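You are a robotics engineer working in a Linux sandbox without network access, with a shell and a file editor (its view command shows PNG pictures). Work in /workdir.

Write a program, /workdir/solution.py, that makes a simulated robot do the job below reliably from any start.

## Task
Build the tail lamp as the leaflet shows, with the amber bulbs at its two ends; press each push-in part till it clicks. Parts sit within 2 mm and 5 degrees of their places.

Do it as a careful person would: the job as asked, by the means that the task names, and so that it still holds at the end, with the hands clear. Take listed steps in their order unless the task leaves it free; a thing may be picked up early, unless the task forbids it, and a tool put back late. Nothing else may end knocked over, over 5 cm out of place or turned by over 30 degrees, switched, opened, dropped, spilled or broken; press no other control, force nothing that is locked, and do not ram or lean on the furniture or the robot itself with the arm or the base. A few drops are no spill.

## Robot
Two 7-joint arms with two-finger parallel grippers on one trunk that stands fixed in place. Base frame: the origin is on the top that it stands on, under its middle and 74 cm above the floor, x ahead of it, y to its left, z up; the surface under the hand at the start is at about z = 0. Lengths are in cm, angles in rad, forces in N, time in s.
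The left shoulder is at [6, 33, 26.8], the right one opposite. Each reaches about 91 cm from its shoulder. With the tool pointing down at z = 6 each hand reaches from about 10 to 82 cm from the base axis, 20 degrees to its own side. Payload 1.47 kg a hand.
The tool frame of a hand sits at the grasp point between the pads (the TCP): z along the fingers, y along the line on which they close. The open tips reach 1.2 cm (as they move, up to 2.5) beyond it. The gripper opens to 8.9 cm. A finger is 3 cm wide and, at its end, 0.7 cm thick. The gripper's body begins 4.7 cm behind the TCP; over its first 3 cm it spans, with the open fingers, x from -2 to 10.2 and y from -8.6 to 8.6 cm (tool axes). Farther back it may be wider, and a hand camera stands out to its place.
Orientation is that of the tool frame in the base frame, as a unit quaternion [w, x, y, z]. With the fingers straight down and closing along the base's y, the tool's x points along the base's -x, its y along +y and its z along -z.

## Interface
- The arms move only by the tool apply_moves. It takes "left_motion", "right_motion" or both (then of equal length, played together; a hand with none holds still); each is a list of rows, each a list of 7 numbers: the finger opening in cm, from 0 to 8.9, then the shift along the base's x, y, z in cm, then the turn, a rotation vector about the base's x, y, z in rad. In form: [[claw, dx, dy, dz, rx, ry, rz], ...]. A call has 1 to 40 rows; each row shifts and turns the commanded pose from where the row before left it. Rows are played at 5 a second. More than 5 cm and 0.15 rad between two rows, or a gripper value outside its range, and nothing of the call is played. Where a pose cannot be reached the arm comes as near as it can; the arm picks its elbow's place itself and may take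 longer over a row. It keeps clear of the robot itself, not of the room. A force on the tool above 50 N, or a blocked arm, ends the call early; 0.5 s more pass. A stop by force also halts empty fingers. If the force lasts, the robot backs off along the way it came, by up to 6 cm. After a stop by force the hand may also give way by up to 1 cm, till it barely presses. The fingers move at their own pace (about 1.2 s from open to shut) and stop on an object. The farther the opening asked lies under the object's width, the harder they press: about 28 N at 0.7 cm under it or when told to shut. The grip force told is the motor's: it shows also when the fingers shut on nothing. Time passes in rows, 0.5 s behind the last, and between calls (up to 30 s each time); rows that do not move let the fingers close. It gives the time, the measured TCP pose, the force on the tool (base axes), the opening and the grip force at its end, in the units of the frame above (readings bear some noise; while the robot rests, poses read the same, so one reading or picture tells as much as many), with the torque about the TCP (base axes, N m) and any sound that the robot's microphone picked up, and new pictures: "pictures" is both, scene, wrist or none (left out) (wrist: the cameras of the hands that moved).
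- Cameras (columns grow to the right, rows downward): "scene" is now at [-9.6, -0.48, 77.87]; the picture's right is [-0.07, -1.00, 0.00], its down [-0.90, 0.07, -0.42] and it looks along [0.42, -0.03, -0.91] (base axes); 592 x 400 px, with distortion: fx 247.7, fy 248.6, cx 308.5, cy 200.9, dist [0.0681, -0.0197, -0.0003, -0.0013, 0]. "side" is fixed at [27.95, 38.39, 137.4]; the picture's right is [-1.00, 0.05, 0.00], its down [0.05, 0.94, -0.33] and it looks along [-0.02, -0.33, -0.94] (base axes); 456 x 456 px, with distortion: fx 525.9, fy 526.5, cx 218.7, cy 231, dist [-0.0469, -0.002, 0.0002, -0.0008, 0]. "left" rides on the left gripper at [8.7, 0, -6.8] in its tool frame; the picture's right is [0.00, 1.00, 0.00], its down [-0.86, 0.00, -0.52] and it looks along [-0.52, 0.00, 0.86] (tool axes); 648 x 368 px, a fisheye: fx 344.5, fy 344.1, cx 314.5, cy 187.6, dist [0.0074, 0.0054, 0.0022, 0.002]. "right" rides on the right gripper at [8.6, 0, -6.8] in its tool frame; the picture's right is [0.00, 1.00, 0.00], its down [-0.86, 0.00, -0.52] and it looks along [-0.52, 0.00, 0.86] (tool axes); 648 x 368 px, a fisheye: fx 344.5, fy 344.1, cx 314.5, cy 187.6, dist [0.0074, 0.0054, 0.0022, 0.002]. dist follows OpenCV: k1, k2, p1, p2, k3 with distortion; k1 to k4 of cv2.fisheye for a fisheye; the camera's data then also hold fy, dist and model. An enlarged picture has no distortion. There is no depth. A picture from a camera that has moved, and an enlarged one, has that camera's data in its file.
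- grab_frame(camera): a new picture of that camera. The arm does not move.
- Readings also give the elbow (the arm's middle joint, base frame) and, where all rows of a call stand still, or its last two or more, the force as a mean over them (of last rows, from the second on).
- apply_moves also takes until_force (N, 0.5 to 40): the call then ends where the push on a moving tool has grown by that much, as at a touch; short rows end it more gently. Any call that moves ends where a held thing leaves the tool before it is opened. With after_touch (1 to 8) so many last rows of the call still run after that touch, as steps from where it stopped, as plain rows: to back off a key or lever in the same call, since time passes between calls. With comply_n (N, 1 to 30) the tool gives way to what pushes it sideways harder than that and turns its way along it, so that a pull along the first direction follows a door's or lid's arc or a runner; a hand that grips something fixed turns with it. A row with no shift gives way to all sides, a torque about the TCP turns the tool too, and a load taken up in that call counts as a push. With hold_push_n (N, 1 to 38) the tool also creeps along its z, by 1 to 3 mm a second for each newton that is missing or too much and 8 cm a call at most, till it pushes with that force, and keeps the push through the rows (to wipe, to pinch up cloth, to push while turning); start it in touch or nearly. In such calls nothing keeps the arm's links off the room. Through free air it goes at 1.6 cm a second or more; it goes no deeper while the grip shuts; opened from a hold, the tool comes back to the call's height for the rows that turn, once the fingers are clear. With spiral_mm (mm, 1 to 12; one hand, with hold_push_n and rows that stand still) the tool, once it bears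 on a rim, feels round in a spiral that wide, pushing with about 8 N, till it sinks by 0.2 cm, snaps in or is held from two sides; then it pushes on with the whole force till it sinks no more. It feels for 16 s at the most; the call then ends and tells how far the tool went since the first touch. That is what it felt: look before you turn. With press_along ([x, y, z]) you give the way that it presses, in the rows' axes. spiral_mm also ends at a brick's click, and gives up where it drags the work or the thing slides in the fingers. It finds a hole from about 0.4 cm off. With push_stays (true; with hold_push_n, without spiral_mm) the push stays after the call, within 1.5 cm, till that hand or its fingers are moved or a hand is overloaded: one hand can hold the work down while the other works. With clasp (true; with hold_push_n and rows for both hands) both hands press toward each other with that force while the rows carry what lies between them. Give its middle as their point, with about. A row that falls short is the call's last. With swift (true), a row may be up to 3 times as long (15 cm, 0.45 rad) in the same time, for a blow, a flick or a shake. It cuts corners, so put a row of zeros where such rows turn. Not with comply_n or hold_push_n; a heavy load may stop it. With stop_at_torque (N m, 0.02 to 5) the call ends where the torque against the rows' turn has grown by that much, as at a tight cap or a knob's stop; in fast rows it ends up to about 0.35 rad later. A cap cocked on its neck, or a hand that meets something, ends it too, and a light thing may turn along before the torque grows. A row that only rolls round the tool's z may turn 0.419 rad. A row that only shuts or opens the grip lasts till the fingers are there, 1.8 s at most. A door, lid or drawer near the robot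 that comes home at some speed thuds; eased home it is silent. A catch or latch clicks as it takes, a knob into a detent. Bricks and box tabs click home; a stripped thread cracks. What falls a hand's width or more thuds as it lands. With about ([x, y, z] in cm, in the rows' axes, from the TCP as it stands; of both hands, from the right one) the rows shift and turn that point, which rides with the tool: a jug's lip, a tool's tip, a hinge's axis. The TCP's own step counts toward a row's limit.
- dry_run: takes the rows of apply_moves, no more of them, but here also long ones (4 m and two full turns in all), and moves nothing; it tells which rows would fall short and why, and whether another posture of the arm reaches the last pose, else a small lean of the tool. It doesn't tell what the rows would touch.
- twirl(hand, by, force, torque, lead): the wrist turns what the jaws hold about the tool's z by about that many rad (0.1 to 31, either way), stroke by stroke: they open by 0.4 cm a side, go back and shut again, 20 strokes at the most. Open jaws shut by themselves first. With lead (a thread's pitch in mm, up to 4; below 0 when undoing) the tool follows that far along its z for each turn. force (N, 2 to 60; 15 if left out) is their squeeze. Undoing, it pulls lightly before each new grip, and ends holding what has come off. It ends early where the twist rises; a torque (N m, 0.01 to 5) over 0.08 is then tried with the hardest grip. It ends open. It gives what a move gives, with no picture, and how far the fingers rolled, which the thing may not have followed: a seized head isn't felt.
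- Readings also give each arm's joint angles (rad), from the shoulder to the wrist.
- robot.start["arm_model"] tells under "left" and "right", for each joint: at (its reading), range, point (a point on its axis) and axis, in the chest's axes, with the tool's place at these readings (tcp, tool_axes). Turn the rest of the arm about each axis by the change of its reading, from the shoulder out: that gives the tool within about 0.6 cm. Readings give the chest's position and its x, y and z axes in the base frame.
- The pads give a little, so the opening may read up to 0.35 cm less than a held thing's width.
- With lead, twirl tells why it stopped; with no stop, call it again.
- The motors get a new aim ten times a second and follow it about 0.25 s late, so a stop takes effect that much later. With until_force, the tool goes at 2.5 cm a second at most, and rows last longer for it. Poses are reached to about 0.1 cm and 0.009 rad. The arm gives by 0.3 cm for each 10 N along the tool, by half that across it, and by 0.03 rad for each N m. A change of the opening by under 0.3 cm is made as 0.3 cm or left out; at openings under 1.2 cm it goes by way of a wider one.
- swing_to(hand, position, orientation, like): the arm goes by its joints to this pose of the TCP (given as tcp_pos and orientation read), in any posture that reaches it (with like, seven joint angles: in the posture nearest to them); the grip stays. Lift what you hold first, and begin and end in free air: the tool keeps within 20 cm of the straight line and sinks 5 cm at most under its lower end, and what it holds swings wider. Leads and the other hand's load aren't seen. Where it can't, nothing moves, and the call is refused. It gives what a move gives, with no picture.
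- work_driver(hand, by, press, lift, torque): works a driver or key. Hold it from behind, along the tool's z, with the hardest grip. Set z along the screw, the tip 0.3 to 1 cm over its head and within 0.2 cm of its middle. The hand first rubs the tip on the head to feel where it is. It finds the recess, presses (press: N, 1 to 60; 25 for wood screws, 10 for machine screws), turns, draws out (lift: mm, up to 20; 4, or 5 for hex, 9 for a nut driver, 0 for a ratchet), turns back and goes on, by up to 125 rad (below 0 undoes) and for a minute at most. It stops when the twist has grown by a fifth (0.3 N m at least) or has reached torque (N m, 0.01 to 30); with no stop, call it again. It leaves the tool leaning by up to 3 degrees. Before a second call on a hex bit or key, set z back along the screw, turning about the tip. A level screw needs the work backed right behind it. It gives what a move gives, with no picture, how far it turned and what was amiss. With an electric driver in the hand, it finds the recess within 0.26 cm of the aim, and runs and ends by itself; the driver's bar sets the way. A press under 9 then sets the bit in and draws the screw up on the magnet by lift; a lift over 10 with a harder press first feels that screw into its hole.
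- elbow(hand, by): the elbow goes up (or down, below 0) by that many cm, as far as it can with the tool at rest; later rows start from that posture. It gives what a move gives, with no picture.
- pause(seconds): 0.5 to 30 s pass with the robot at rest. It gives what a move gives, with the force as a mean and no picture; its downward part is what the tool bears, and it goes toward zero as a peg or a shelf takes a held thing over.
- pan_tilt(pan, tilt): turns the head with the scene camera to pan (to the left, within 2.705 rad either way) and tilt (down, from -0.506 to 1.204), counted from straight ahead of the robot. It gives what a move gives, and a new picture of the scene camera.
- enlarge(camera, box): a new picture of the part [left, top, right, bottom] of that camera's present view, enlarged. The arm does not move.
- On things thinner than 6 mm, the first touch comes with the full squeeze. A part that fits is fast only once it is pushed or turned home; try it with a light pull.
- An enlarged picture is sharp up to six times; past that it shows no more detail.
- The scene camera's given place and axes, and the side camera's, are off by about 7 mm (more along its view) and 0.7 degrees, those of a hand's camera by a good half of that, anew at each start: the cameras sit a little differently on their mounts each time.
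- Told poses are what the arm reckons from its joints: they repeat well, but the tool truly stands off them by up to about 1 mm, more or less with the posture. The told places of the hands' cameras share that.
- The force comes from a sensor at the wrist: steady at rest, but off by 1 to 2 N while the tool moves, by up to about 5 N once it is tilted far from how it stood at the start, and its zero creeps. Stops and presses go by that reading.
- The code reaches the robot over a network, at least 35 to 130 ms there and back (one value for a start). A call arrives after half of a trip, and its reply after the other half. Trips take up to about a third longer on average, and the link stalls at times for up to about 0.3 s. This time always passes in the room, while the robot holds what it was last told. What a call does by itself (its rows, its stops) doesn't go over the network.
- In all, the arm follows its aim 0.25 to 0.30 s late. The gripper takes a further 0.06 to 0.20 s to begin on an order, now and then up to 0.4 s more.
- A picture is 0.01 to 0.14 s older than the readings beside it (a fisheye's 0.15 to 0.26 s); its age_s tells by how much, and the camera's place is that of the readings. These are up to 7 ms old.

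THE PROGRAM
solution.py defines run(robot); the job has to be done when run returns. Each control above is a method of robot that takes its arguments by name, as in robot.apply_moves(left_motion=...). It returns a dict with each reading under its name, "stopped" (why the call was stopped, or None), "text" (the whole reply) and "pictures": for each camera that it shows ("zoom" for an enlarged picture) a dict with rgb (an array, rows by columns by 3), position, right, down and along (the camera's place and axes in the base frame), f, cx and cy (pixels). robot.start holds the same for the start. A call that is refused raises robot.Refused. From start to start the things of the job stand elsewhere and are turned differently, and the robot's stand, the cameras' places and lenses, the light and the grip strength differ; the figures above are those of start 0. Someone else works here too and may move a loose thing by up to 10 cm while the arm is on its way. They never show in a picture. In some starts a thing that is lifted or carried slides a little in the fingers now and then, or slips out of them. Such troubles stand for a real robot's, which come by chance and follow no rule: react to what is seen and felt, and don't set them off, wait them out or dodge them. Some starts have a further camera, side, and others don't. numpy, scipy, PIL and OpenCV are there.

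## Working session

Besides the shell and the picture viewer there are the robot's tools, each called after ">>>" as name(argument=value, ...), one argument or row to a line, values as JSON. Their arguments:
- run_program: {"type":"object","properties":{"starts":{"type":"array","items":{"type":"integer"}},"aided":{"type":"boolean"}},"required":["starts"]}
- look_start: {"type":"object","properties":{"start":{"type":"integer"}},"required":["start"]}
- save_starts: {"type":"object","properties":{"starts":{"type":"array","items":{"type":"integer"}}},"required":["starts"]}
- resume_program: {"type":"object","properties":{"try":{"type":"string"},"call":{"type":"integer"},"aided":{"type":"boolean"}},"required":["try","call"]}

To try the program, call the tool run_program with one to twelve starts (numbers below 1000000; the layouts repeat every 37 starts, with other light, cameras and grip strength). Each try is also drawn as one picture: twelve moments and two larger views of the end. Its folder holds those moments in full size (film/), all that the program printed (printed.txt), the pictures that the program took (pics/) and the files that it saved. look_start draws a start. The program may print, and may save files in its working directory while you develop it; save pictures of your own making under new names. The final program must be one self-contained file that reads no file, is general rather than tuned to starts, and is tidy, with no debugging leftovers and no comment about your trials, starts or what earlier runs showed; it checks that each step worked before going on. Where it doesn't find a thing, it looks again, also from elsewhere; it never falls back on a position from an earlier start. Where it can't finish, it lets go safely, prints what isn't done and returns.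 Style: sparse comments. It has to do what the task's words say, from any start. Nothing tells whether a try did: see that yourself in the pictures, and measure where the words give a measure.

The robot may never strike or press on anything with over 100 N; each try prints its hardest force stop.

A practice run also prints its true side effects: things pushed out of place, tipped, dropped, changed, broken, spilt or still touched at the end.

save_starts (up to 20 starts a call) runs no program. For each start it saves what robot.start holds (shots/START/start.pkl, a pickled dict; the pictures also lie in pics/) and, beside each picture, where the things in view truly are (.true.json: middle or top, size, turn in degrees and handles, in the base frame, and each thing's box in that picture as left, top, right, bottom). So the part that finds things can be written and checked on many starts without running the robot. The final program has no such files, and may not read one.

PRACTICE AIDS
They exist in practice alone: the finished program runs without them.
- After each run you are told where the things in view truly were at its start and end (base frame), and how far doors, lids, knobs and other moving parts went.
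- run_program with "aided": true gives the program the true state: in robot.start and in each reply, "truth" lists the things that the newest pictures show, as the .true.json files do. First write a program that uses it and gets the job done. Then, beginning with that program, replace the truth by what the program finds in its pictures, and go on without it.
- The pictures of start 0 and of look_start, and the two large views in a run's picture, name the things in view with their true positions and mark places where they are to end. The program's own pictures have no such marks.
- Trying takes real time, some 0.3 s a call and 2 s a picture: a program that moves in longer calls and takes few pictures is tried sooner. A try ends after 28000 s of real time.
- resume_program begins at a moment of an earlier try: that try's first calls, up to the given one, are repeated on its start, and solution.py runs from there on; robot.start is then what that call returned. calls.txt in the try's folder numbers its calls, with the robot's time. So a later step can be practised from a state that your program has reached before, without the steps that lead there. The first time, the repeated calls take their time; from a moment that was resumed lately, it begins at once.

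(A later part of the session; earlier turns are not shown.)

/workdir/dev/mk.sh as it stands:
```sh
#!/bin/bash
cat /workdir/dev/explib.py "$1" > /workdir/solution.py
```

```bash
cd /workdir && ls && wc -l src/*.py && cat mk.sh
```

```text
dev
mk.sh
pics
runs
shots
solution.py
src
start0
truthsum.py
  168 src/a_geom.py
   92 src/b_kin.py
   55 src/c_cues.py
  155 src/c_view.py
  170 src/d_find.py
  154 src/d_lamp.py
  112 src/d_parts.py
  205 src/e_arm.py
  241 src/f_plan.py
  175 src/g_cell.py
  256 src/h_job.py
 1783 total
#!/bin/sh
# mk.sh [final]: builds solution.py from src (with the trace unless final)
cd /workdir
if [ "$1" = final ]; then cat src/a_geom.py src/b_kin.py src/c_cues.py src/c_view.py src/d_lamp.py src/d_parts.py src/d_find.py src/e_arm.py src/f_plan.py src/g_cell.py src/h_job.py > solution.py
else (echo "import os; os.environ['OMP_NUM_THREADS'] = os.environ['OPENBLAS_NUM_THREADS'] = '1'"; cat src/a_geom.py src/b_kin.py src/c_cues.py src/c_view.py src/d_lamp.py src/d_parts.py src/d_find.py src/e_arm.py src/f_plan.py src/g_cell.py src/h_job.py dev/trace.py $2) > solution.py; fi
python -c "import solution" && wc -l solution.py
```

```bash
cd /workdir && cat src/a_geom.py src/b_kin.py
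```

```text
"""Builds the tail lamp: finds every part by fitting its shape to the pictures, then fits them in the leaflet's order."""
import copy
import re

import cv2
import numpy as np
from scipy.spatial import ConvexHull
from scipy.spatial.transform import Rotation

X, Y, Z = np.eye(3)
TAU = 2 * np.pi


# ---------------------------------------------------------------- geometry (cm, rad; poses are 4 x 4)

def turn(vector):
    return cv2.Rodrigues(np.asarray(vector, float))[0]


def rotvec(R):
    return Rotation.from_matrix(R).as_rotvec()


def pose(position=(0, 0, 0), R=None):
    T = np.eye(4)
    T[:3, 3] = position
    if R is not None:
        T[:3, :3] = R
    return T


def inv(T):
    return pose(-T[:3, :3].T @ T[:3, 3], T[:3, :3].T)


def move(T, points):
    return np.asarray(points, float) @ T[:3, :3].T + T[:3, 3]


def shifted(T, by):
    return pose(T[:3, 3] + by, T[:3, :3])


def nudged(T, step):
    return T @ pose(step[:3], turn(step[3:]))


def difference(A, B):
    D = inv(A) @ B
    return np.r_[D[:3, 3], rotvec(D[:3, :3])]


def norm(v):
    return np.linalg.norm(v, axis=-1)


def unit(v):
    return v / np.maximum(norm(v), 1e-9)[..., None]


def wrap(angle, period=TAU):
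    return (angle + period / 2) % period - period / 2


def heading(T):
    return np.arctan2(T[1, 0], T[0, 0])


def tilt(T):
    return np.arccos(np.clip(T[2, 2], -1, 1))


def flat_on_table(T):
    return pose(T[:3, 3] * (1, 1, 0), turn(Z * heading(T)))


def ring(r, z, x=0.0, y=0.0, n=48):
    a = np.arange(n) * TAU / n
    return np.c_[x + r * np.cos(a), y + r * np.sin(a), np.full(n, z)]


def lathe(*profile, x=0.0, y=0.0, n=48):
    return np.vstack([ring(r, z, x, y, n) for r, z in profile])


def oblong(hx, hy, z, x=0.0, y=0.0, r=0.0):
    a = np.linspace(0, TAU / 4, 6 if r else 1)
    corners = [np.c_[sx * (hx - r) + r * np.cos(a + k * TAU / 4), sy * (hy - r) + r * np.sin(a + k * TAU / 4)]
               for k, (sx, sy) in enumerate(((1, 1), (-1, 1), (-1, -1), (1, -1)))]
    flat = np.vstack(corners) + (x, y)
    return np.c_[flat, np.full(len(flat), z)]


def block(hx, hy, z0, z1, x=0.0, y=0.0, r=0.0):
    return np.vstack([oblong(hx, hy, z0, x, y, r), oblong(hx, hy, z1, x, y, r)])


def wire(corners, radius):
    cube = block(radius, radius, -radius, radius)
    return [np.vstack([cube + a, cube + b]) for a, b in zip(corners, corners[1:])]


def along(corners, step):
    """Evenly spaced points on a closed polyline, with the line's direction at each."""
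    line = np.vstack([corners, corners[:1]])
    legs = np.diff(line, axis=0)
    ends = np.r_[0, np.cumsum(norm(legs))]
    n = max(2, int(ends[-1] / step))
    at = (np.arange(n) + 0.5) * ends[-1] / n
    k = np.searchsorted(ends, at) - 1
    ways = unit(legs[k])
    return line[k] + ways * (at - ends[k])[:, None], ways


class Solid:
    """A convex piece of a shape."""

    def __init__(self, corners, drawn=True):
        hull = ConvexHull(corners)
        self.corners, self.drawn = corners[hull.vertices], drawn
        self.planes = np.unique(hull.equations.round(5), axis=0)
        self.middle = self.corners.mean(0)
        self.radius = norm(self.corners - self.middle).max()

    def silhouette(self, eye):
        ahead = unit(self.middle - eye)
        side = unit(np.cross(ahead, (0.13, 0.27, 0.95) if abs(ahead[2]) < 0.8 else X))
        seen = (self.corners - eye) @ np.c_[side, np.cross(ahead, side), ahead]
        flat = (1000 * seen[:, :2] / np.maximum(seen[:, 2:], 0.1)).astype(np.float32)
        return self.corners[cv2.convexHull(flat, returnPoints=False)[:, 0]]

    def hides(self, eye, points, margin=-0.015):
        rays = points - eye
        out = norm(np.cross(unit(rays), self.middle - eye)) < self.radius + abs(margin)
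        if out.any():
            room = margin - self.planes[:, :3] @ eye - self.planes[:, 3]
            rate = rays[out] @ self.planes[:, :3].T
            t = room / np.where(np.abs(rate) < 1e-9, 1e-9, rate)
            first = np.where(rate < -1e-9, t, 0).max(1)
            out[out] = first < np.minimum(np.where(rate > -1e-9, t, 1).min(1), 1)
        return out

    def depth(self, points):
        return -(points @ self.planes[:, :3].T + self.planes[:, 3]).max(1)


class Shape:
    """Convex solids, whose silhouettes show as edges, and further closed curves that do.

    Hidden solids only cover what lies behind them; the first `clear` solids cover nothing."""

    def __init__(self, solids, curves=(), hidden=(), clear=0):
        self.solids = [Solid(s) for s in solids] + [Solid(s, False) for s in hidden]
        self.opaque = self.solids[clear:]
        self.curves = list(curves)
        self.corners = np.vstack([s.corners for s in self.solids])
        self.middle = (self.corners.min(0) + self.corners.max(0)) / 2
        self.radius = norm(self.corners - self.middle).max()

    def edges(self, eye, step, outline=False):
        """Points on the edges seen from eye, and their directions; with outline, only those against the background."""
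        lines = [along(s.silhouette(eye), step) for s in self.solids if s.drawn]
        lines += [] if outline else [along(c, step) for c in self.curves]
        points, ways = (np.vstack(x) for x in zip(*lines))
        seen = np.ones(len(points), bool)
        for s in self.opaque:
            seen &= ~s.hides(eye, 2 * points - eye if outline and s.drawn else points)
        return points[seen], ways[seen]


# ---------------------------------------------------------------- the arms and the room

SHOULDER = {"left": np.array([6, 33, 26.8]), "right": np.array([6, -33, 26.8])}
SIGNS = {"left": np.array([-1, 1, -1, 1, -1, 1, -1.0]), "right": np.ones(7)}
UPPER, FORE, WRIST, HAND = np.array([[5.25, 0, 29.3], [-7.75, 0, 34.25], [-7.6, 0, 9.7], [0, 0, 14.98]])
LOWEST = np.array([-3.05, -1.5, -3.05, 0.0, -2.4, -0.7, -3.05])
HIGHEST = np.array([3.05, 2.05, 3.05, 3.02, 2.4, 3.1, 3.05])
FLANGE = np.diag([-1.0, -1, 1])
DOWN = np.diag([-1.0, 1, -1])
CAMERA = pose((8.66, 0, -6.78), turn(Y * -0.544) @ turn(Z * TAU / 4))
OPEN = 8.9
# Balls that cover an arm: link, place on it, radius toward the room, radius toward the robot.
BALLS = np.array([
    (0, 0, 0, 10, 10.5, 5), (0, 0, 0, 20, 10, 5), (0, 5.25, 0, 29.3, 12, 8),
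    (1, -7.75, 0, 8, 11, 7), (1, -7.75, 0, 17, 7.5, 5), (1, -7.75, 0, 26, 8, 5),
    (2, 0, 0, 0, 9, 6), (2, -7.6, 0, 0, 7, 5), (2, -7.6, 0, 7, 4.5, 4.2),
    (3, 0, 0, -13, 4.5, 4.2), (3, 0, 2.2, -8.5, 3.8, 3.6), (3, 0, -2.2, -8.5, 3.8, 3.6),
    (3, 0, 6, -4.5, 2.6, 2.2), (3, 0, -6, -4.5, 2.6, 2.2), (3, 9.3, 0, -7.8, 2.6, 2.4), (3, 6, 0, -13, 2.5, 2.5)])
LINK = BALLS[:, 0].astype(int)


def spin(axis, angles):
    c, s = np.cos(angles), np.sin(angles)
    R = np.zeros(np.shape(angles) + (3, 3))
    i, j = (axis + 1) % 3, (axis + 2) % 3
    R[..., axis, axis], R[..., i, i], R[..., j, j], R[..., j, i], R[..., i, j] = 1, c, c, s, -s
    return R


def links(side, q):
    """Origins and axes of the upper arm, forearm, wrist and tool for each row of joint angles."""
    q = np.atleast_2d(q) * SIGNS[side]
    upper = spin(2, q[:, 0]) @ spin(1, q[:, 1]) @ spin(2, q[:, 2])
    fore = upper @ spin(1, q[:, 3])
    wrist = fore @ spin(2, q[:, 4]) @ spin(1, q[:, 5])
    tool = wrist @ spin(2, q[:, 6]) @ FLANGE
    steps = np.stack([0 * upper[:, 0] + SHOULDER[side], upper @ UPPER, fore @ FORE, wrist @ WRIST + tool @ HAND], 1)
    return steps.cumsum(1), np.stack([upper, fore, wrist, tool], 1)


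def balls(side, q):
    origins, axes = links(side, q)
    return origins[:, LINK] + np.einsum("nbij,bj->nbi", axes[:, LINK], BALLS[:, 1:4])


def postures(side, T, n=120):
    """All joint angles that put the tool at T, one family for each angle of the last joint."""
    q7 = np.linspace(-2.95, 2.95, n)
    wrist = T[:3, :3] @ FLANGE @ spin(2, -q7)
    reach = T[:3, 3] - T[:3, :3] @ HAND - wrist @ WRIST - SHOULDER[side]
    bend = ((reach ** 2).sum(1) - UPPER @ UPPER - FORE @ FORE) / (2 * norm(UPPER) * norm(FORE))
    q4 = np.arccos(np.clip(bend, -1, 1)) + np.arctan2(UPPER[0], UPPER[2]) - np.arctan2(FORE[0], FORE[2])
    in_fore, in_wrist = spin(1, -q4) @ UPPER + FORE, np.einsum("nji,nj->ni", wrist, reach)
    sine = -in_wrist[:, 1] / np.minimum(in_fore[:, 0], -1e-6)
    valid = (np.abs(bend) < 1) & (np.abs(sine) < 1)
    found = []
    for q5 in (np.arcsin(np.clip(sine, -1, 1)), wrap(np.pi - np.arcsin(np.clip(sine, -1, 1)))):
        q6 = wrap(np.arctan2(in_fore[:, 0] * np.cos(q5), in_fore[:, 2]) - np.arctan2(in_wrist[:, 0], in_wrist[:, 2]))
        R = wrist @ spin(1, -q6) @ spin(2, -q5) @ spin(1, -q4)
        for s in (1, -1):
            shoulder = (np.arctan2(s * R[:, 1, 2], s * R[:, 0, 2]), s * np.arccos(np.clip(R[:, 2, 2], -1, 1)),
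                        np.arctan2(s * R[:, 2, 1], -s * R[:, 2, 0]))
            found.append(np.stack([*shoulder, q4, q5, q6, q7], 1)[valid])
    q = np.vstack(found) * SIGNS[side]
    return q[((q > LOWEST + 0.06) & (q < HIGHEST - 0.06)).all(1)]


class Room:
    """What the arms must keep off: the table, two walls, the leaflet and the robot's own columns."""

    def __init__(self):
        self.right, self.back, self.left = -52.0, 66.0, 54.0
        self.leaflet, self.half = pose((49, 5, 0)), 35.0

    def gap(self, points, radius):
        x, y, z = np.moveaxis(points, -1, 0)
        behind, aside, _ = np.moveaxis(move(inv(self.leaflet), points), -1, 0)
        outside = np.stack([z * 0.515 - behind * 0.857, np.abs(aside) - self.half, z - 26])
        leaflet = np.where(outside.max(0) > 0, norm(np.moveaxis(np.maximum(outside, 0), 0, -1)), outside.max(0))
        shelf = np.maximum(self.left + 2 - y, z - 16)
        return np.min([y - self.right, self.back - x, leaflet, shelf, z], axis=0) - radius

    @staticmethod
    def gap_to_robot(points, radius, side=None):
        x, y, z = np.moveaxis(points, -1, 0)
        gaps = [np.hypot(x + np.maximum(z - 30, 0) * 0.18, y) - np.where(z < 3, 6.5, np.where(z > 62, 9, 3.5))]
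        for name, (sx, sy, sz) in SHOULDER.items():
            wide = np.where(z < 2.5, 6.6, 5.2 if name == side else np.where(z < 18, 5.2, 10))
            gaps.append(np.hypot(np.hypot(x - sx, y - sy), np.maximum(z - sz, 0)) - wide)
        return np.min(gaps, axis=0) - radius
```

```bash
cd /workdir && cat src/c_cues.py src/c_view.py src/d_lamp.py
```

```text
# ---------------------------------------------------------------- colour cues (of the logarithms of red, green and blue)

def light(r, g, b):
    return (r + g + b) / 3


def shade(r, g, b):
    return -light(r, g, b)


def warmth(r, g, b):
    """Alike for the table and the trays, zero for grey."""
    return 0.8 * r - 0.2 * g - 0.6 * b


def green(r, g, b):
    return ramp(g - (r + b) / 2, 0.07, 0.12) * ramp(g - r, 0.06, 0.12) * ramp(g - b, -0.02, 0.04)


def grey(r, g, b):
    return ramp(warmth(r, g, b), -0.13, 0.0) * ramp(warmth(r, g, b), 0.2, 0.08) * ramp(light(r, g, b), 3.9, 4.3)


def glass(r, g, b):
    return 0.7 * grey(r, g, b) + 0.5 * ramp(light(r, g, b), 4.4, 5.4) * ramp(warmth(r, g, b), 0.2, 0.08)


def black(r, g, b):
    return ramp(light(r, g, b), 4.85, 4.15) * ramp(warmth(r, g, b), -0.09, -0.03) * ramp(warmth(r, g, b), 0.25, 0.12)


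def amber(r, g, b):
    return ramp(r - g + 0.55 * (b - g), 0.06, 0.22) * ramp(g - b - 0.3 * (r - g), -0.05, 0.1)


def red(r, g, b):
    return ramp(r - g, 0.1, 0.5) * ramp(b - g + 0.45 * (r - g), -0.05, 0.08)


def blue(r, g, b):
    return ramp(b - r, 0.2, 0.6)


def brass(r, g, b):
    return ramp(r - b, -0.05, 0.5)


def zinc(r, g, b):
    return ramp(r - b, -0.02, 0.22) * ramp(r - g + 0.35 * (b - g), 0.05, -0.01)


def wood(r, g, b):
    return ramp(r - b, 0.08, 0.25) * ramp(r - g + 0.55 * (b - g), 0.3, 0.18)


# ---------------------------------------------------------------- pictures

class View:
    """An enlarged picture. Colours are kept as logarithms, so that a shadow only shifts them."""

    def __init__(self, picture, mount=np.eye(4), white=np.zeros(3)):
        U, _, W = np.linalg.svd(np.c_[picture["right"], picture["down"], picture["along"]])
        self.told = pose(picture["position"], U @ W)
        self.pose = self.told @ mount
        self.f, self.centre = picture["f"], np.array([picture["cx"], picture["cy"]])
        self.size = np.array(picture["rgb"].shape[1::-1])
        self.tone = (np.log(cv2.GaussianBlur(picture["rgb"].astype(np.float32), (0, 0), 0.8) + 10) - white).astype(np.float32)
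        self.free = np.ones(self.tone.shape[:2], np.uint8)
        self.maps = {}

    @property
    def eye(self):
        return self.pose[:3, 3]

    def project(self, points, camera=None):
        seen = move(inv(self.pose if camera is None else camera), points)
        return self.f * seen[..., :2] / np.maximum(seen[..., 2:], 0.5) + self.centre

    def scale(self, point):
        """Pixels to the centimetre at that point."""
        return self.f / max((point - self.eye) @ self.pose[:3, 2], 0.5)

    def ground(self, pixels, z=0.0):
        rays = np.c_[(np.atleast_2d(pixels) - self.centre) / self.f, np.ones(len(np.atleast_2d(pixels)))] @ self.pose[:3, :3].T
        return self.eye + rays * (z - self.eye[2]) / np.minimum(rays[:, 2:], -0.05)

    def map(self, cue):
        if cue not in self.maps:
            self.maps[cue] = cue(*np.moveaxis(self.tone, 2, 0)).astype(np.float32)
        return self.maps[cue]

    def sees(self, pixels):
        return sample(self.free, pixels, cv2.BORDER_CONSTANT) > 0

    def without(self, things, margin):
        """The same view, less what these things (shapes with their poses) take up."""
        view = copy.copy(self)
        view.free = self.free.copy()
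        for shape, T in things:
            clouds = [move(T, s.corners) for s in shape.solids]
            ahead = [c[(c - self.eye) @ self.pose[:3, 2] > 0.5] for c in clouds]
            taken = paint(np.zeros_like(self.free), [self.project(c) for c in ahead if len(c)])
            if taken.any():
                reach = min(1 + int(margin * self.scale(move(T, shape.middle))), 40)
                view.free &= 1 - cv2.dilate(taken, np.ones((2 * reach + 1,) * 2, np.uint8))
        return view


def sample(image, pixels, border=cv2.BORDER_REPLICATE):
    flat = np.asarray(pixels, np.float32).reshape(-1, 2)
    padded = np.resize(flat, (len(flat) // 512 + 1, 512, 2)) if len(flat) else np.zeros((1, 512, 2), np.float32)
    values = cv2.remap(image, padded, None, cv2.INTER_LINEAR, borderMode=border)
    return values.reshape(-1, *image.shape[2:])[:len(flat)].reshape(np.shape(pixels)[:-1] + image.shape[2:])


def paint(image, clouds, value=1):
    for cloud in clouds:
        cv2.fillConvexPoly(image, cv2.convexHull(np.round(np.clip(cloud, -4000, 4000) * 16).astype(np.int32)), value, cv2.LINE_8, 4)
    return image


def blur(image, sigma):
    return cv2.GaussianBlur(image, (0, 0), sigma)


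def ramp(value, zero, one):
    return np.clip((value - zero) / (one - zero), 0, 1)


def balance(views):
    """The tint and level that bring the table to its standard green."""
    r, g, b = np.vstack([view.tone[::4, ::4].reshape(-1, 3) for view in views]).T
    green = (r - g < -0.12) & (b - g < -0.05) & (g > 3.8)
    return np.array([np.median((r - g)[green]) + 0.23, 0, np.median((b - g)[green]) + 0.15]) + np.percentile(g[green], 90) - 5


class Match:
    """The picture's edges nearest to those that a shape at T would show; with a cue, where that cue drops outward."""

    def __init__(self, view, shape, T, reach, cue=None):
        self.view = view
        scale = view.scale(move(T, shape.middle))
        points, ways = shape.edges(move(inv(T), view.eye), max(shape.radius / 60, 4 / scale), bool(cue))
        pixels = view.project(move(T, points))
        ways = unit(view.project(move(T, points + 0.01 * ways)) - pixels)
        seen = view.sees(pixels)
        self.points, pixels, ways = points[seen], pixels[seen], ways[seen]
        self.normals = np.c_[-ways[:, 1], ways[:, 0]]
        self.reach = max(reach * scale, 1.5)
        across = np.arange(-np.ceil(self.reach) - 1.5, np.ceil(self.reach) + 1.6, 0.5)
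        lines = pixels[:, None] + across[:, None] * self.normals[:, None]
        profile = sum(sample(view.map(cue) if cue else view.tone, lines + k * ways[:, None]) for k in (-1.5, 0, 1.5)) / 3
        step = profile[:, 4:] - profile[:, :-4]
        steep = np.maximum(step, 0) if cue else np.sqrt(step.mean(2) ** 2 + 4 * step.var(2))
        across = across[3:-3]
        peaks = (steep[:, 1:-1] >= steep[:, 2:]) & (steep[:, 1:-1] > steep[:, :-2])
        liking = peaks * np.sqrt(np.minimum(steep[:, 1:-1], 0.5)) * np.exp(-0.5 * (across / (0.6 * self.reach)) ** 2)
        row, k = np.arange(len(pixels)), liking.argmax(1)
        a, b, c = steep[row, k], steep[row, k + 1], steep[row, k + 2]
        self.offsets = across[k] + np.clip(0.25 * (a - c) / np.minimum(a - 2 * b + c, -1e-6), -0.5, 0.5)
        self.targets = pixels + self.offsets[:, None] * self.normals
        self.weights = ramp(b, 0.012, 0.07) * (liking.max(1) > 0)

    def errors(self, T, camera=None):
        return ((self.view.project(move(T, self.points), camera) - self.targets) * self.normals).sum(1)


def solve(errors, matches, spread, start=None, gain=0.3):
    """Robust least squares for a step whose parts are expected within spread of zero."""
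    x = np.zeros(len(spread)) if start is None else start
    weights = np.concatenate([m.weights for m in matches])
    reach = np.concatenate([np.full(len(m.weights), m.reach) for m in matches])
    base = errors(x)
    J = np.stack([(errors(x + 1e-4 * e) - base) / 1e-4 for e in np.eye(len(x))], 1)
    step, prior = np.zeros(len(x)), 1 / np.square(spread)
    for k in range(7):
        width = np.maximum(reach / (1.2 + 0.6 * k), 0.6)
        w = gain * weights / (1 + ((base + J @ step) / width) ** 2) ** 2
        step = -np.linalg.solve(J.T @ (J * w[:, None]) + np.diag(prior), J.T @ (w * base) + prior * x)
    return x + step


def fit(views, looks, T, spread, reaches, about=None, swell=1e-5, doubt=0.0):
    """Moves shapes, each with its cue, onto the pictures' edges.

    The spread is in the axes of the pose about. swell is the share by which the shapes' size may be off,
    doubt the distance by which whole stretches of their edges may."""
    middle = pose(looks[0][0].middle)
    about = T @ middle if about is None else about
    held = inv(about) @ T

    def errors(x):
        swollen = nudged(about, x[:6]) @ held @ middle @ np.diag([1 + x[6]] * 3 + [1]) @ inv(middle)
        return np.concatenate([m.errors(swollen) for m in matches])

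    x = np.zeros(7)
    for reach in reaches:
        matches = [Match(view, shape, nudged(about, x[:6]) @ held, reach, cue) for view in views for shape, cue in looks]
        shown = sum(m.weights.sum() for m in matches)
        x = solve(errors, matches, np.r_[spread, swell], x, 1 / (3.3 + shown / 12 * (doubt * views[0].scale(T[:3, 3])) ** 2))
    return nudged(about, x[:6]) @ held


def agreement(views, looks, T, within=0.05):
    """The share of the shapes' edges that the pictures show."""
    matches = [Match(view, shape, T, 2 * within, cue) for view in views for shape, cue in looks]
    shown = np.concatenate([m.weights * np.exp(-(2 * m.offsets / m.reach) ** 2) for m in matches])
    return shown.sum() / max(len(shown), 20)


# ---------------------------------------------------------------- the housing (origin: on the table, under its middle)

SOCKETS = (-9.36, -2.77, 2.77, 9.36)
FLOOR, RIM, LEDGE_Y, RELAY_Y, TAB_X, TAB_TOP, PIN_X = 2.8, 3.38, -5.34, 5.54, 14.4, 2.39, 5.84


def housing_shape():
    solids = [lathe((1.11, FLOOR), (1.11, 3.7), (1.03, 3.8), x=x, n=24) for x in SOCKETS]
    solids += [lathe((0.76, FLOOR), (0.76, 3.5), (0.68, 3.6), y=LEDGE_Y, n=24), block(1.71, 1.71, 2.1, 3.29, y=RELAY_Y),
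               np.vstack([block(16.05, 7.82, 0.25, 0.85), block(15.8, 7.57, 0, 1.1)]),
               block(16, 1.5, 1.1, TAB_TOP), block(8.24, 2.12, 1.1, FLOOR, y=-5.12)]
    curves = [oblong(0.74, 0.27, 3.8, x) for x in SOCKETS]
    curves += [oblong(0.48, 0.18, 3.6, y=LEDGE_Y), oblong(1.71, 1.71, 3.29, y=RELAY_Y), oblong(5.79, 2.98, RIM),
               oblong(2.41, 1.6, RIM, y=LEDGE_Y), oblong(2.17, 1.36, RIM, y=LEDGE_Y)]
    for s in (-1, 1):
        curves += [ring(0.43, FLOOR, s * PIN_X, LEDGE_Y, 24), ring(0.71, TAB_TOP, s * TAB_X, 0, 24),
                   oblong(0.13, 0.37, 3.29, s * 0.6, RELAY_Y), oblong(2.98, 2.98, RIM, s * SOCKETS[-1])]
    hidden = [block(12.58, 3.22, 1.1, FLOOR), block(1.71, 2.2, 1.1, 2.1, y=RELAY_Y - 0.5),
              block(2.41, 0.12, FLOOR, RIM, y=LEDGE_Y - 1.48), block(2.41, 0.12, FLOOR, RIM, y=LEDGE_Y + 1.48)]
    for s in (-1, 1):
        hidden += [block(12.58, 0.12, FLOOR, RIM, y=s * 3.1), block(0.12, 3.22, FLOOR, RIM, s * 12.46),
                   block(0.3, 3.22, FLOOR, RIM, s * 6.08), block(0.12, 1.6, FLOOR, RIM, s * 2.29, LEDGE_Y)]
    return Shape(solids, curves, hidden), Shape(solids[:6], (), hidden)


HOUSING, WHITE_PIECES = housing_shape()


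def fingertip(opening):
    """How far the fingers reach beyond the TCP."""
    return 5.5 * np.sqrt(1 - ((opening / 2 - 0.9) / 5.5) ** 2) - 2.99


def finger_shape(opening):
    tip, solids = fingertip(opening), []
    for s in (-1, 1):
        for inner, outer, half, end, length, r in ((0, 0.7, 1.6, 0, 4, 0.5), (0.7, 1.2, 0.8, 0.7, 3.6, 0)):
            solids.append(block(half, length / 2, s * (opening / 2 + inner), s * (opening / 2 + outer), 0, tip - end - length / 2, r)[:, [0, 2, 1]])
        solids.append(np.vstack([oblong(1.5, 1.3, tip - 4, 0, s * (opening / 2 + 1.7)), oblong(1.5, 2.6, -6, 0, s * (opening / 4 + 3.6))]))
    return Shape(solids)


def plan_of(view, image, middle, half, z, step):
    """The picture laid flat on the plane at that height; rows run along y and columns along x."""
    xs, ys = (middle[k] + np.arange(-half[k], half[k] + 1e-6, step) for k in (0, 1))
    grid = np.stack([*np.meshgrid(xs, ys), np.full((len(ys), len(xs)), z)], -1)
    pixels = view.project(grid)
    return grid, sample(image, pixels), view.sees(pixels)


def locate(view, layers, middle, span, yaws):
    """The pose on the table at which each layer's points (all at one height) fall best on its image, and how well."""
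    step, best = 0.2, (0, None)
    n = int(max(norm(points[:, :2]).max() for _, points in layers) / step) + 1
    plans = [plan_of(view, image, middle, np.add(span, n * step), points[0, 2], step) for image, points in layers]
    maps = [blur(np.where(seen, plan, 0.4).astype(np.float32), 0.3 / step) for _, plan, seen in plans]
    for yaw in yaws:
        R = turn(Z * yaw)
        score = np.prod([sum(image[n + j:len(image) - n + j, n + i:image.shape[1] - n + i]
                             for i, j, _ in np.round(points @ R.T / step).astype(int)) / len(points)
                         for image, (_, points) in zip(maps, layers)], axis=0)
        j, i = np.unravel_index(score.argmax(), score.shape)
        if score[j, i] > best[0]:
            best = (score[j, i], pose((*plans[0][0][n + j, n + i, :2], 0), R))
    return best


def spot_housing(view, middle, span, yaws):
    """Finds the bare housing by its white sockets on black."""
    _, tones, seen = plan_of(view, view.map(light), middle, np.add(span, 10), 3.6, 0.3)
    tones = view.map(light) - np.percentile(tones[seen], 5)
    sockets = np.array([(x, 0, 3.6) for x in SOCKETS] + [(0, LEDGE_Y, 3.6), (0, RELAY_Y, 3.6)])
    ground = np.array([(x, y, 3.6) for x in SOCKETS for y in (-2, 2)] + [(x, LEDGE_Y, 3.6) for x in (-6, -3, 3, 6)])
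    bright = blur(ramp(tones, 0.7, 1.0), 0.5 * view.scale(np.r_[middle, 3.6]))
    plate = 0.5 + ramp(view.map(blue), 0, 0.2) / 2, np.array([(x, 6.3, 1.1) for x in (-7, -5, 5, 7)])
    score, T = locate(view, [(bright, sockets), (ramp(tones, 0.8, 0.5), ground), plate], middle, span, yaws)
    return T if score > 0.2 else None


def spot_plate(view, near):
    """Finds the housing, whatever it bears, by the blue plate that it lies on."""
    plate = ramp(view.map(blue), 0, 0.25)
    inside, outside = (along(oblong(16.05 + d, 7.82 + d, 1.0), 1.5)[0] for d in (-0.35, 0.4))
    inside = inside[(np.abs(inside[:, 1]) > 4) & (np.abs(inside[:, 0]) > 9) | (inside[:, 1] > 7)]
    return locate(view, [(plate, inside), (1 - plate, outside)], near[:2, 3], (12, 12), heading(near) + np.arange(-0.6, 0.61, 0.025))


def measure_room(room, whole, near):
    """The walls stand where the table's green ends; the leaflet is a white line 42 cm long on it."""
    grid, plan, seen = plan_of(whole, whole.map(green), (45, 0), (45, 80), 0, 0.5)
    _, labels, stats, _ = cv2.connectedComponentsWithStats(((plan > 0.5) & seen).astype(np.uint8))
    table = (stats[labels, cv2.CC_STAT_AREA] > 1200) & (labels > 0)
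    x, y = np.where(table, grid[..., 0], 0), np.where(table, grid[..., 1], 0)
    ahead, beside = (grid[0, :, 0] > 40) & (grid[0, :, 0] < 68), np.abs(np.abs(grid[:, 0, 1]) - 40) < 10
    room.right = min(room.right, np.percentile(y.min(0)[ahead], 30) + 1)
    room.left = np.clip(np.percentile(y.max(0)[ahead], 60), room.left, 62)
    room.back = max(room.back, np.percentile(x.max(1)[beside], 70) - 1)
    foot = [(0.5, y, 0) for y in np.linspace(-20.3, 20.3, 15)]
    before = [(-0.5, y, 0) for y in np.linspace(-20, 20, 15)] + [(0.4, y, 0) for y in (-23, -22.2, -21.8, 21.8, 22.2, 23)]
    paper = near.map(grey) * ramp(near.map(light), 4.6, 4.9)
    score, T = locate(near, [(paper, np.array(foot)), (1 - paper, np.array(before))], (55, 0), (12, 25), np.arange(-0.3, 0.31, 0.015))
    if score > 0.4:
        room.leaflet, room.half = T, 21.5


def fixtures(room):
    stand = np.vstack([oblong(9, room.half, 0, 8.6), oblong(0.5, room.half, 26, 15.5)])
    column = Shape([lathe((6.6, 0), (6.6, 1.6), n=24), lathe((5.0, 0), (5.0, 22), n=24)])
    return [(Shape([stand]), room.leaflet), (Shape([lathe((6.5, 0), (6.5, 3), n=16), lathe((3.5, 0), (3.5, 30), n=16)]), pose()),
            *((column, pose(place * (1, 1, 0))) for place in SHOULDER.values())]


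def calibrate(views, rough):
    """The hand camera's true place on its mount, and the housing's pose, from views all round the housing."""
    placed = []
    for view in views:
        T = spot_housing(view, rough[:2, 3], (4, 4), heading(rough) + np.arange(-0.12, 0.121, 0.015))
        if T is None:
            return None
        T = fit([view], [(WHITE_PIECES, light)], T, (0.5, 0.5, 0.8, 0.008, 0.008, 0.03), (0.7, 0.5, 0.3, 0.2))
        placed.append(fit([view], [(HOUSING, None)], T, (0.1, 0.1, 0.2, 0.008, 0.008, 0.005), (0.12, 0.1)))
    spread = np.r_[0.5, 0.5, 0.5, 0.008, 0.008, 0.008, 2, 2, 0.01, 1e-4, 1e-4, 0.05, np.full(3 * len(views), 0.03)]

    def scene(x):
        cameras = [shifted(nudged(view.told, x[:6]), x[12 + 3 * k:15 + 3 * k]) for k, view in enumerate(views)]
        return cameras, nudged(rough, x[6:12])

    def errors(x):
        cameras, T = scene(x)
        return np.concatenate([m.errors(T, camera) for m, camera in zip(matches, cameras)])

    matches, x = [Match(view, HOUSING, T, 0.1) for view, T in zip(views, placed)], np.zeros(len(spread))
    for reach in (200, 40, 8, 2):
        for m in matches:
            m.reach = reach
        x = solve(errors, matches, spread, x)
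    for reach in (0.12, 0.08):
        cameras, T = scene(x)
        for view, camera in zip(views, cameras):
            view.pose = camera
        matches = [Match(view, HOUSING, T, reach) for view in views]
        x = solve(errors, matches, spread, x)
    return nudged(np.eye(4), x[:6]), scene(x)[1]


def refit_housing(views, T, place):
    """The housing's pose as these views show it round a place on it, and how well they do."""
    looks, about, found = [(HOUSING, None)], T @ pose(place), []
    for reaches in ((0.15, 0.1, 0.07), (0.6, 0.35, 0.15, 0.07)):
        near = fit(views, looks, T, (0.3, 0.3, 0.03, 0.002, 0.002, 0.015), reaches, about)
        found.append((near, agreement(views, looks, near)))
    return max(found, key=lambda f: f[1])
```

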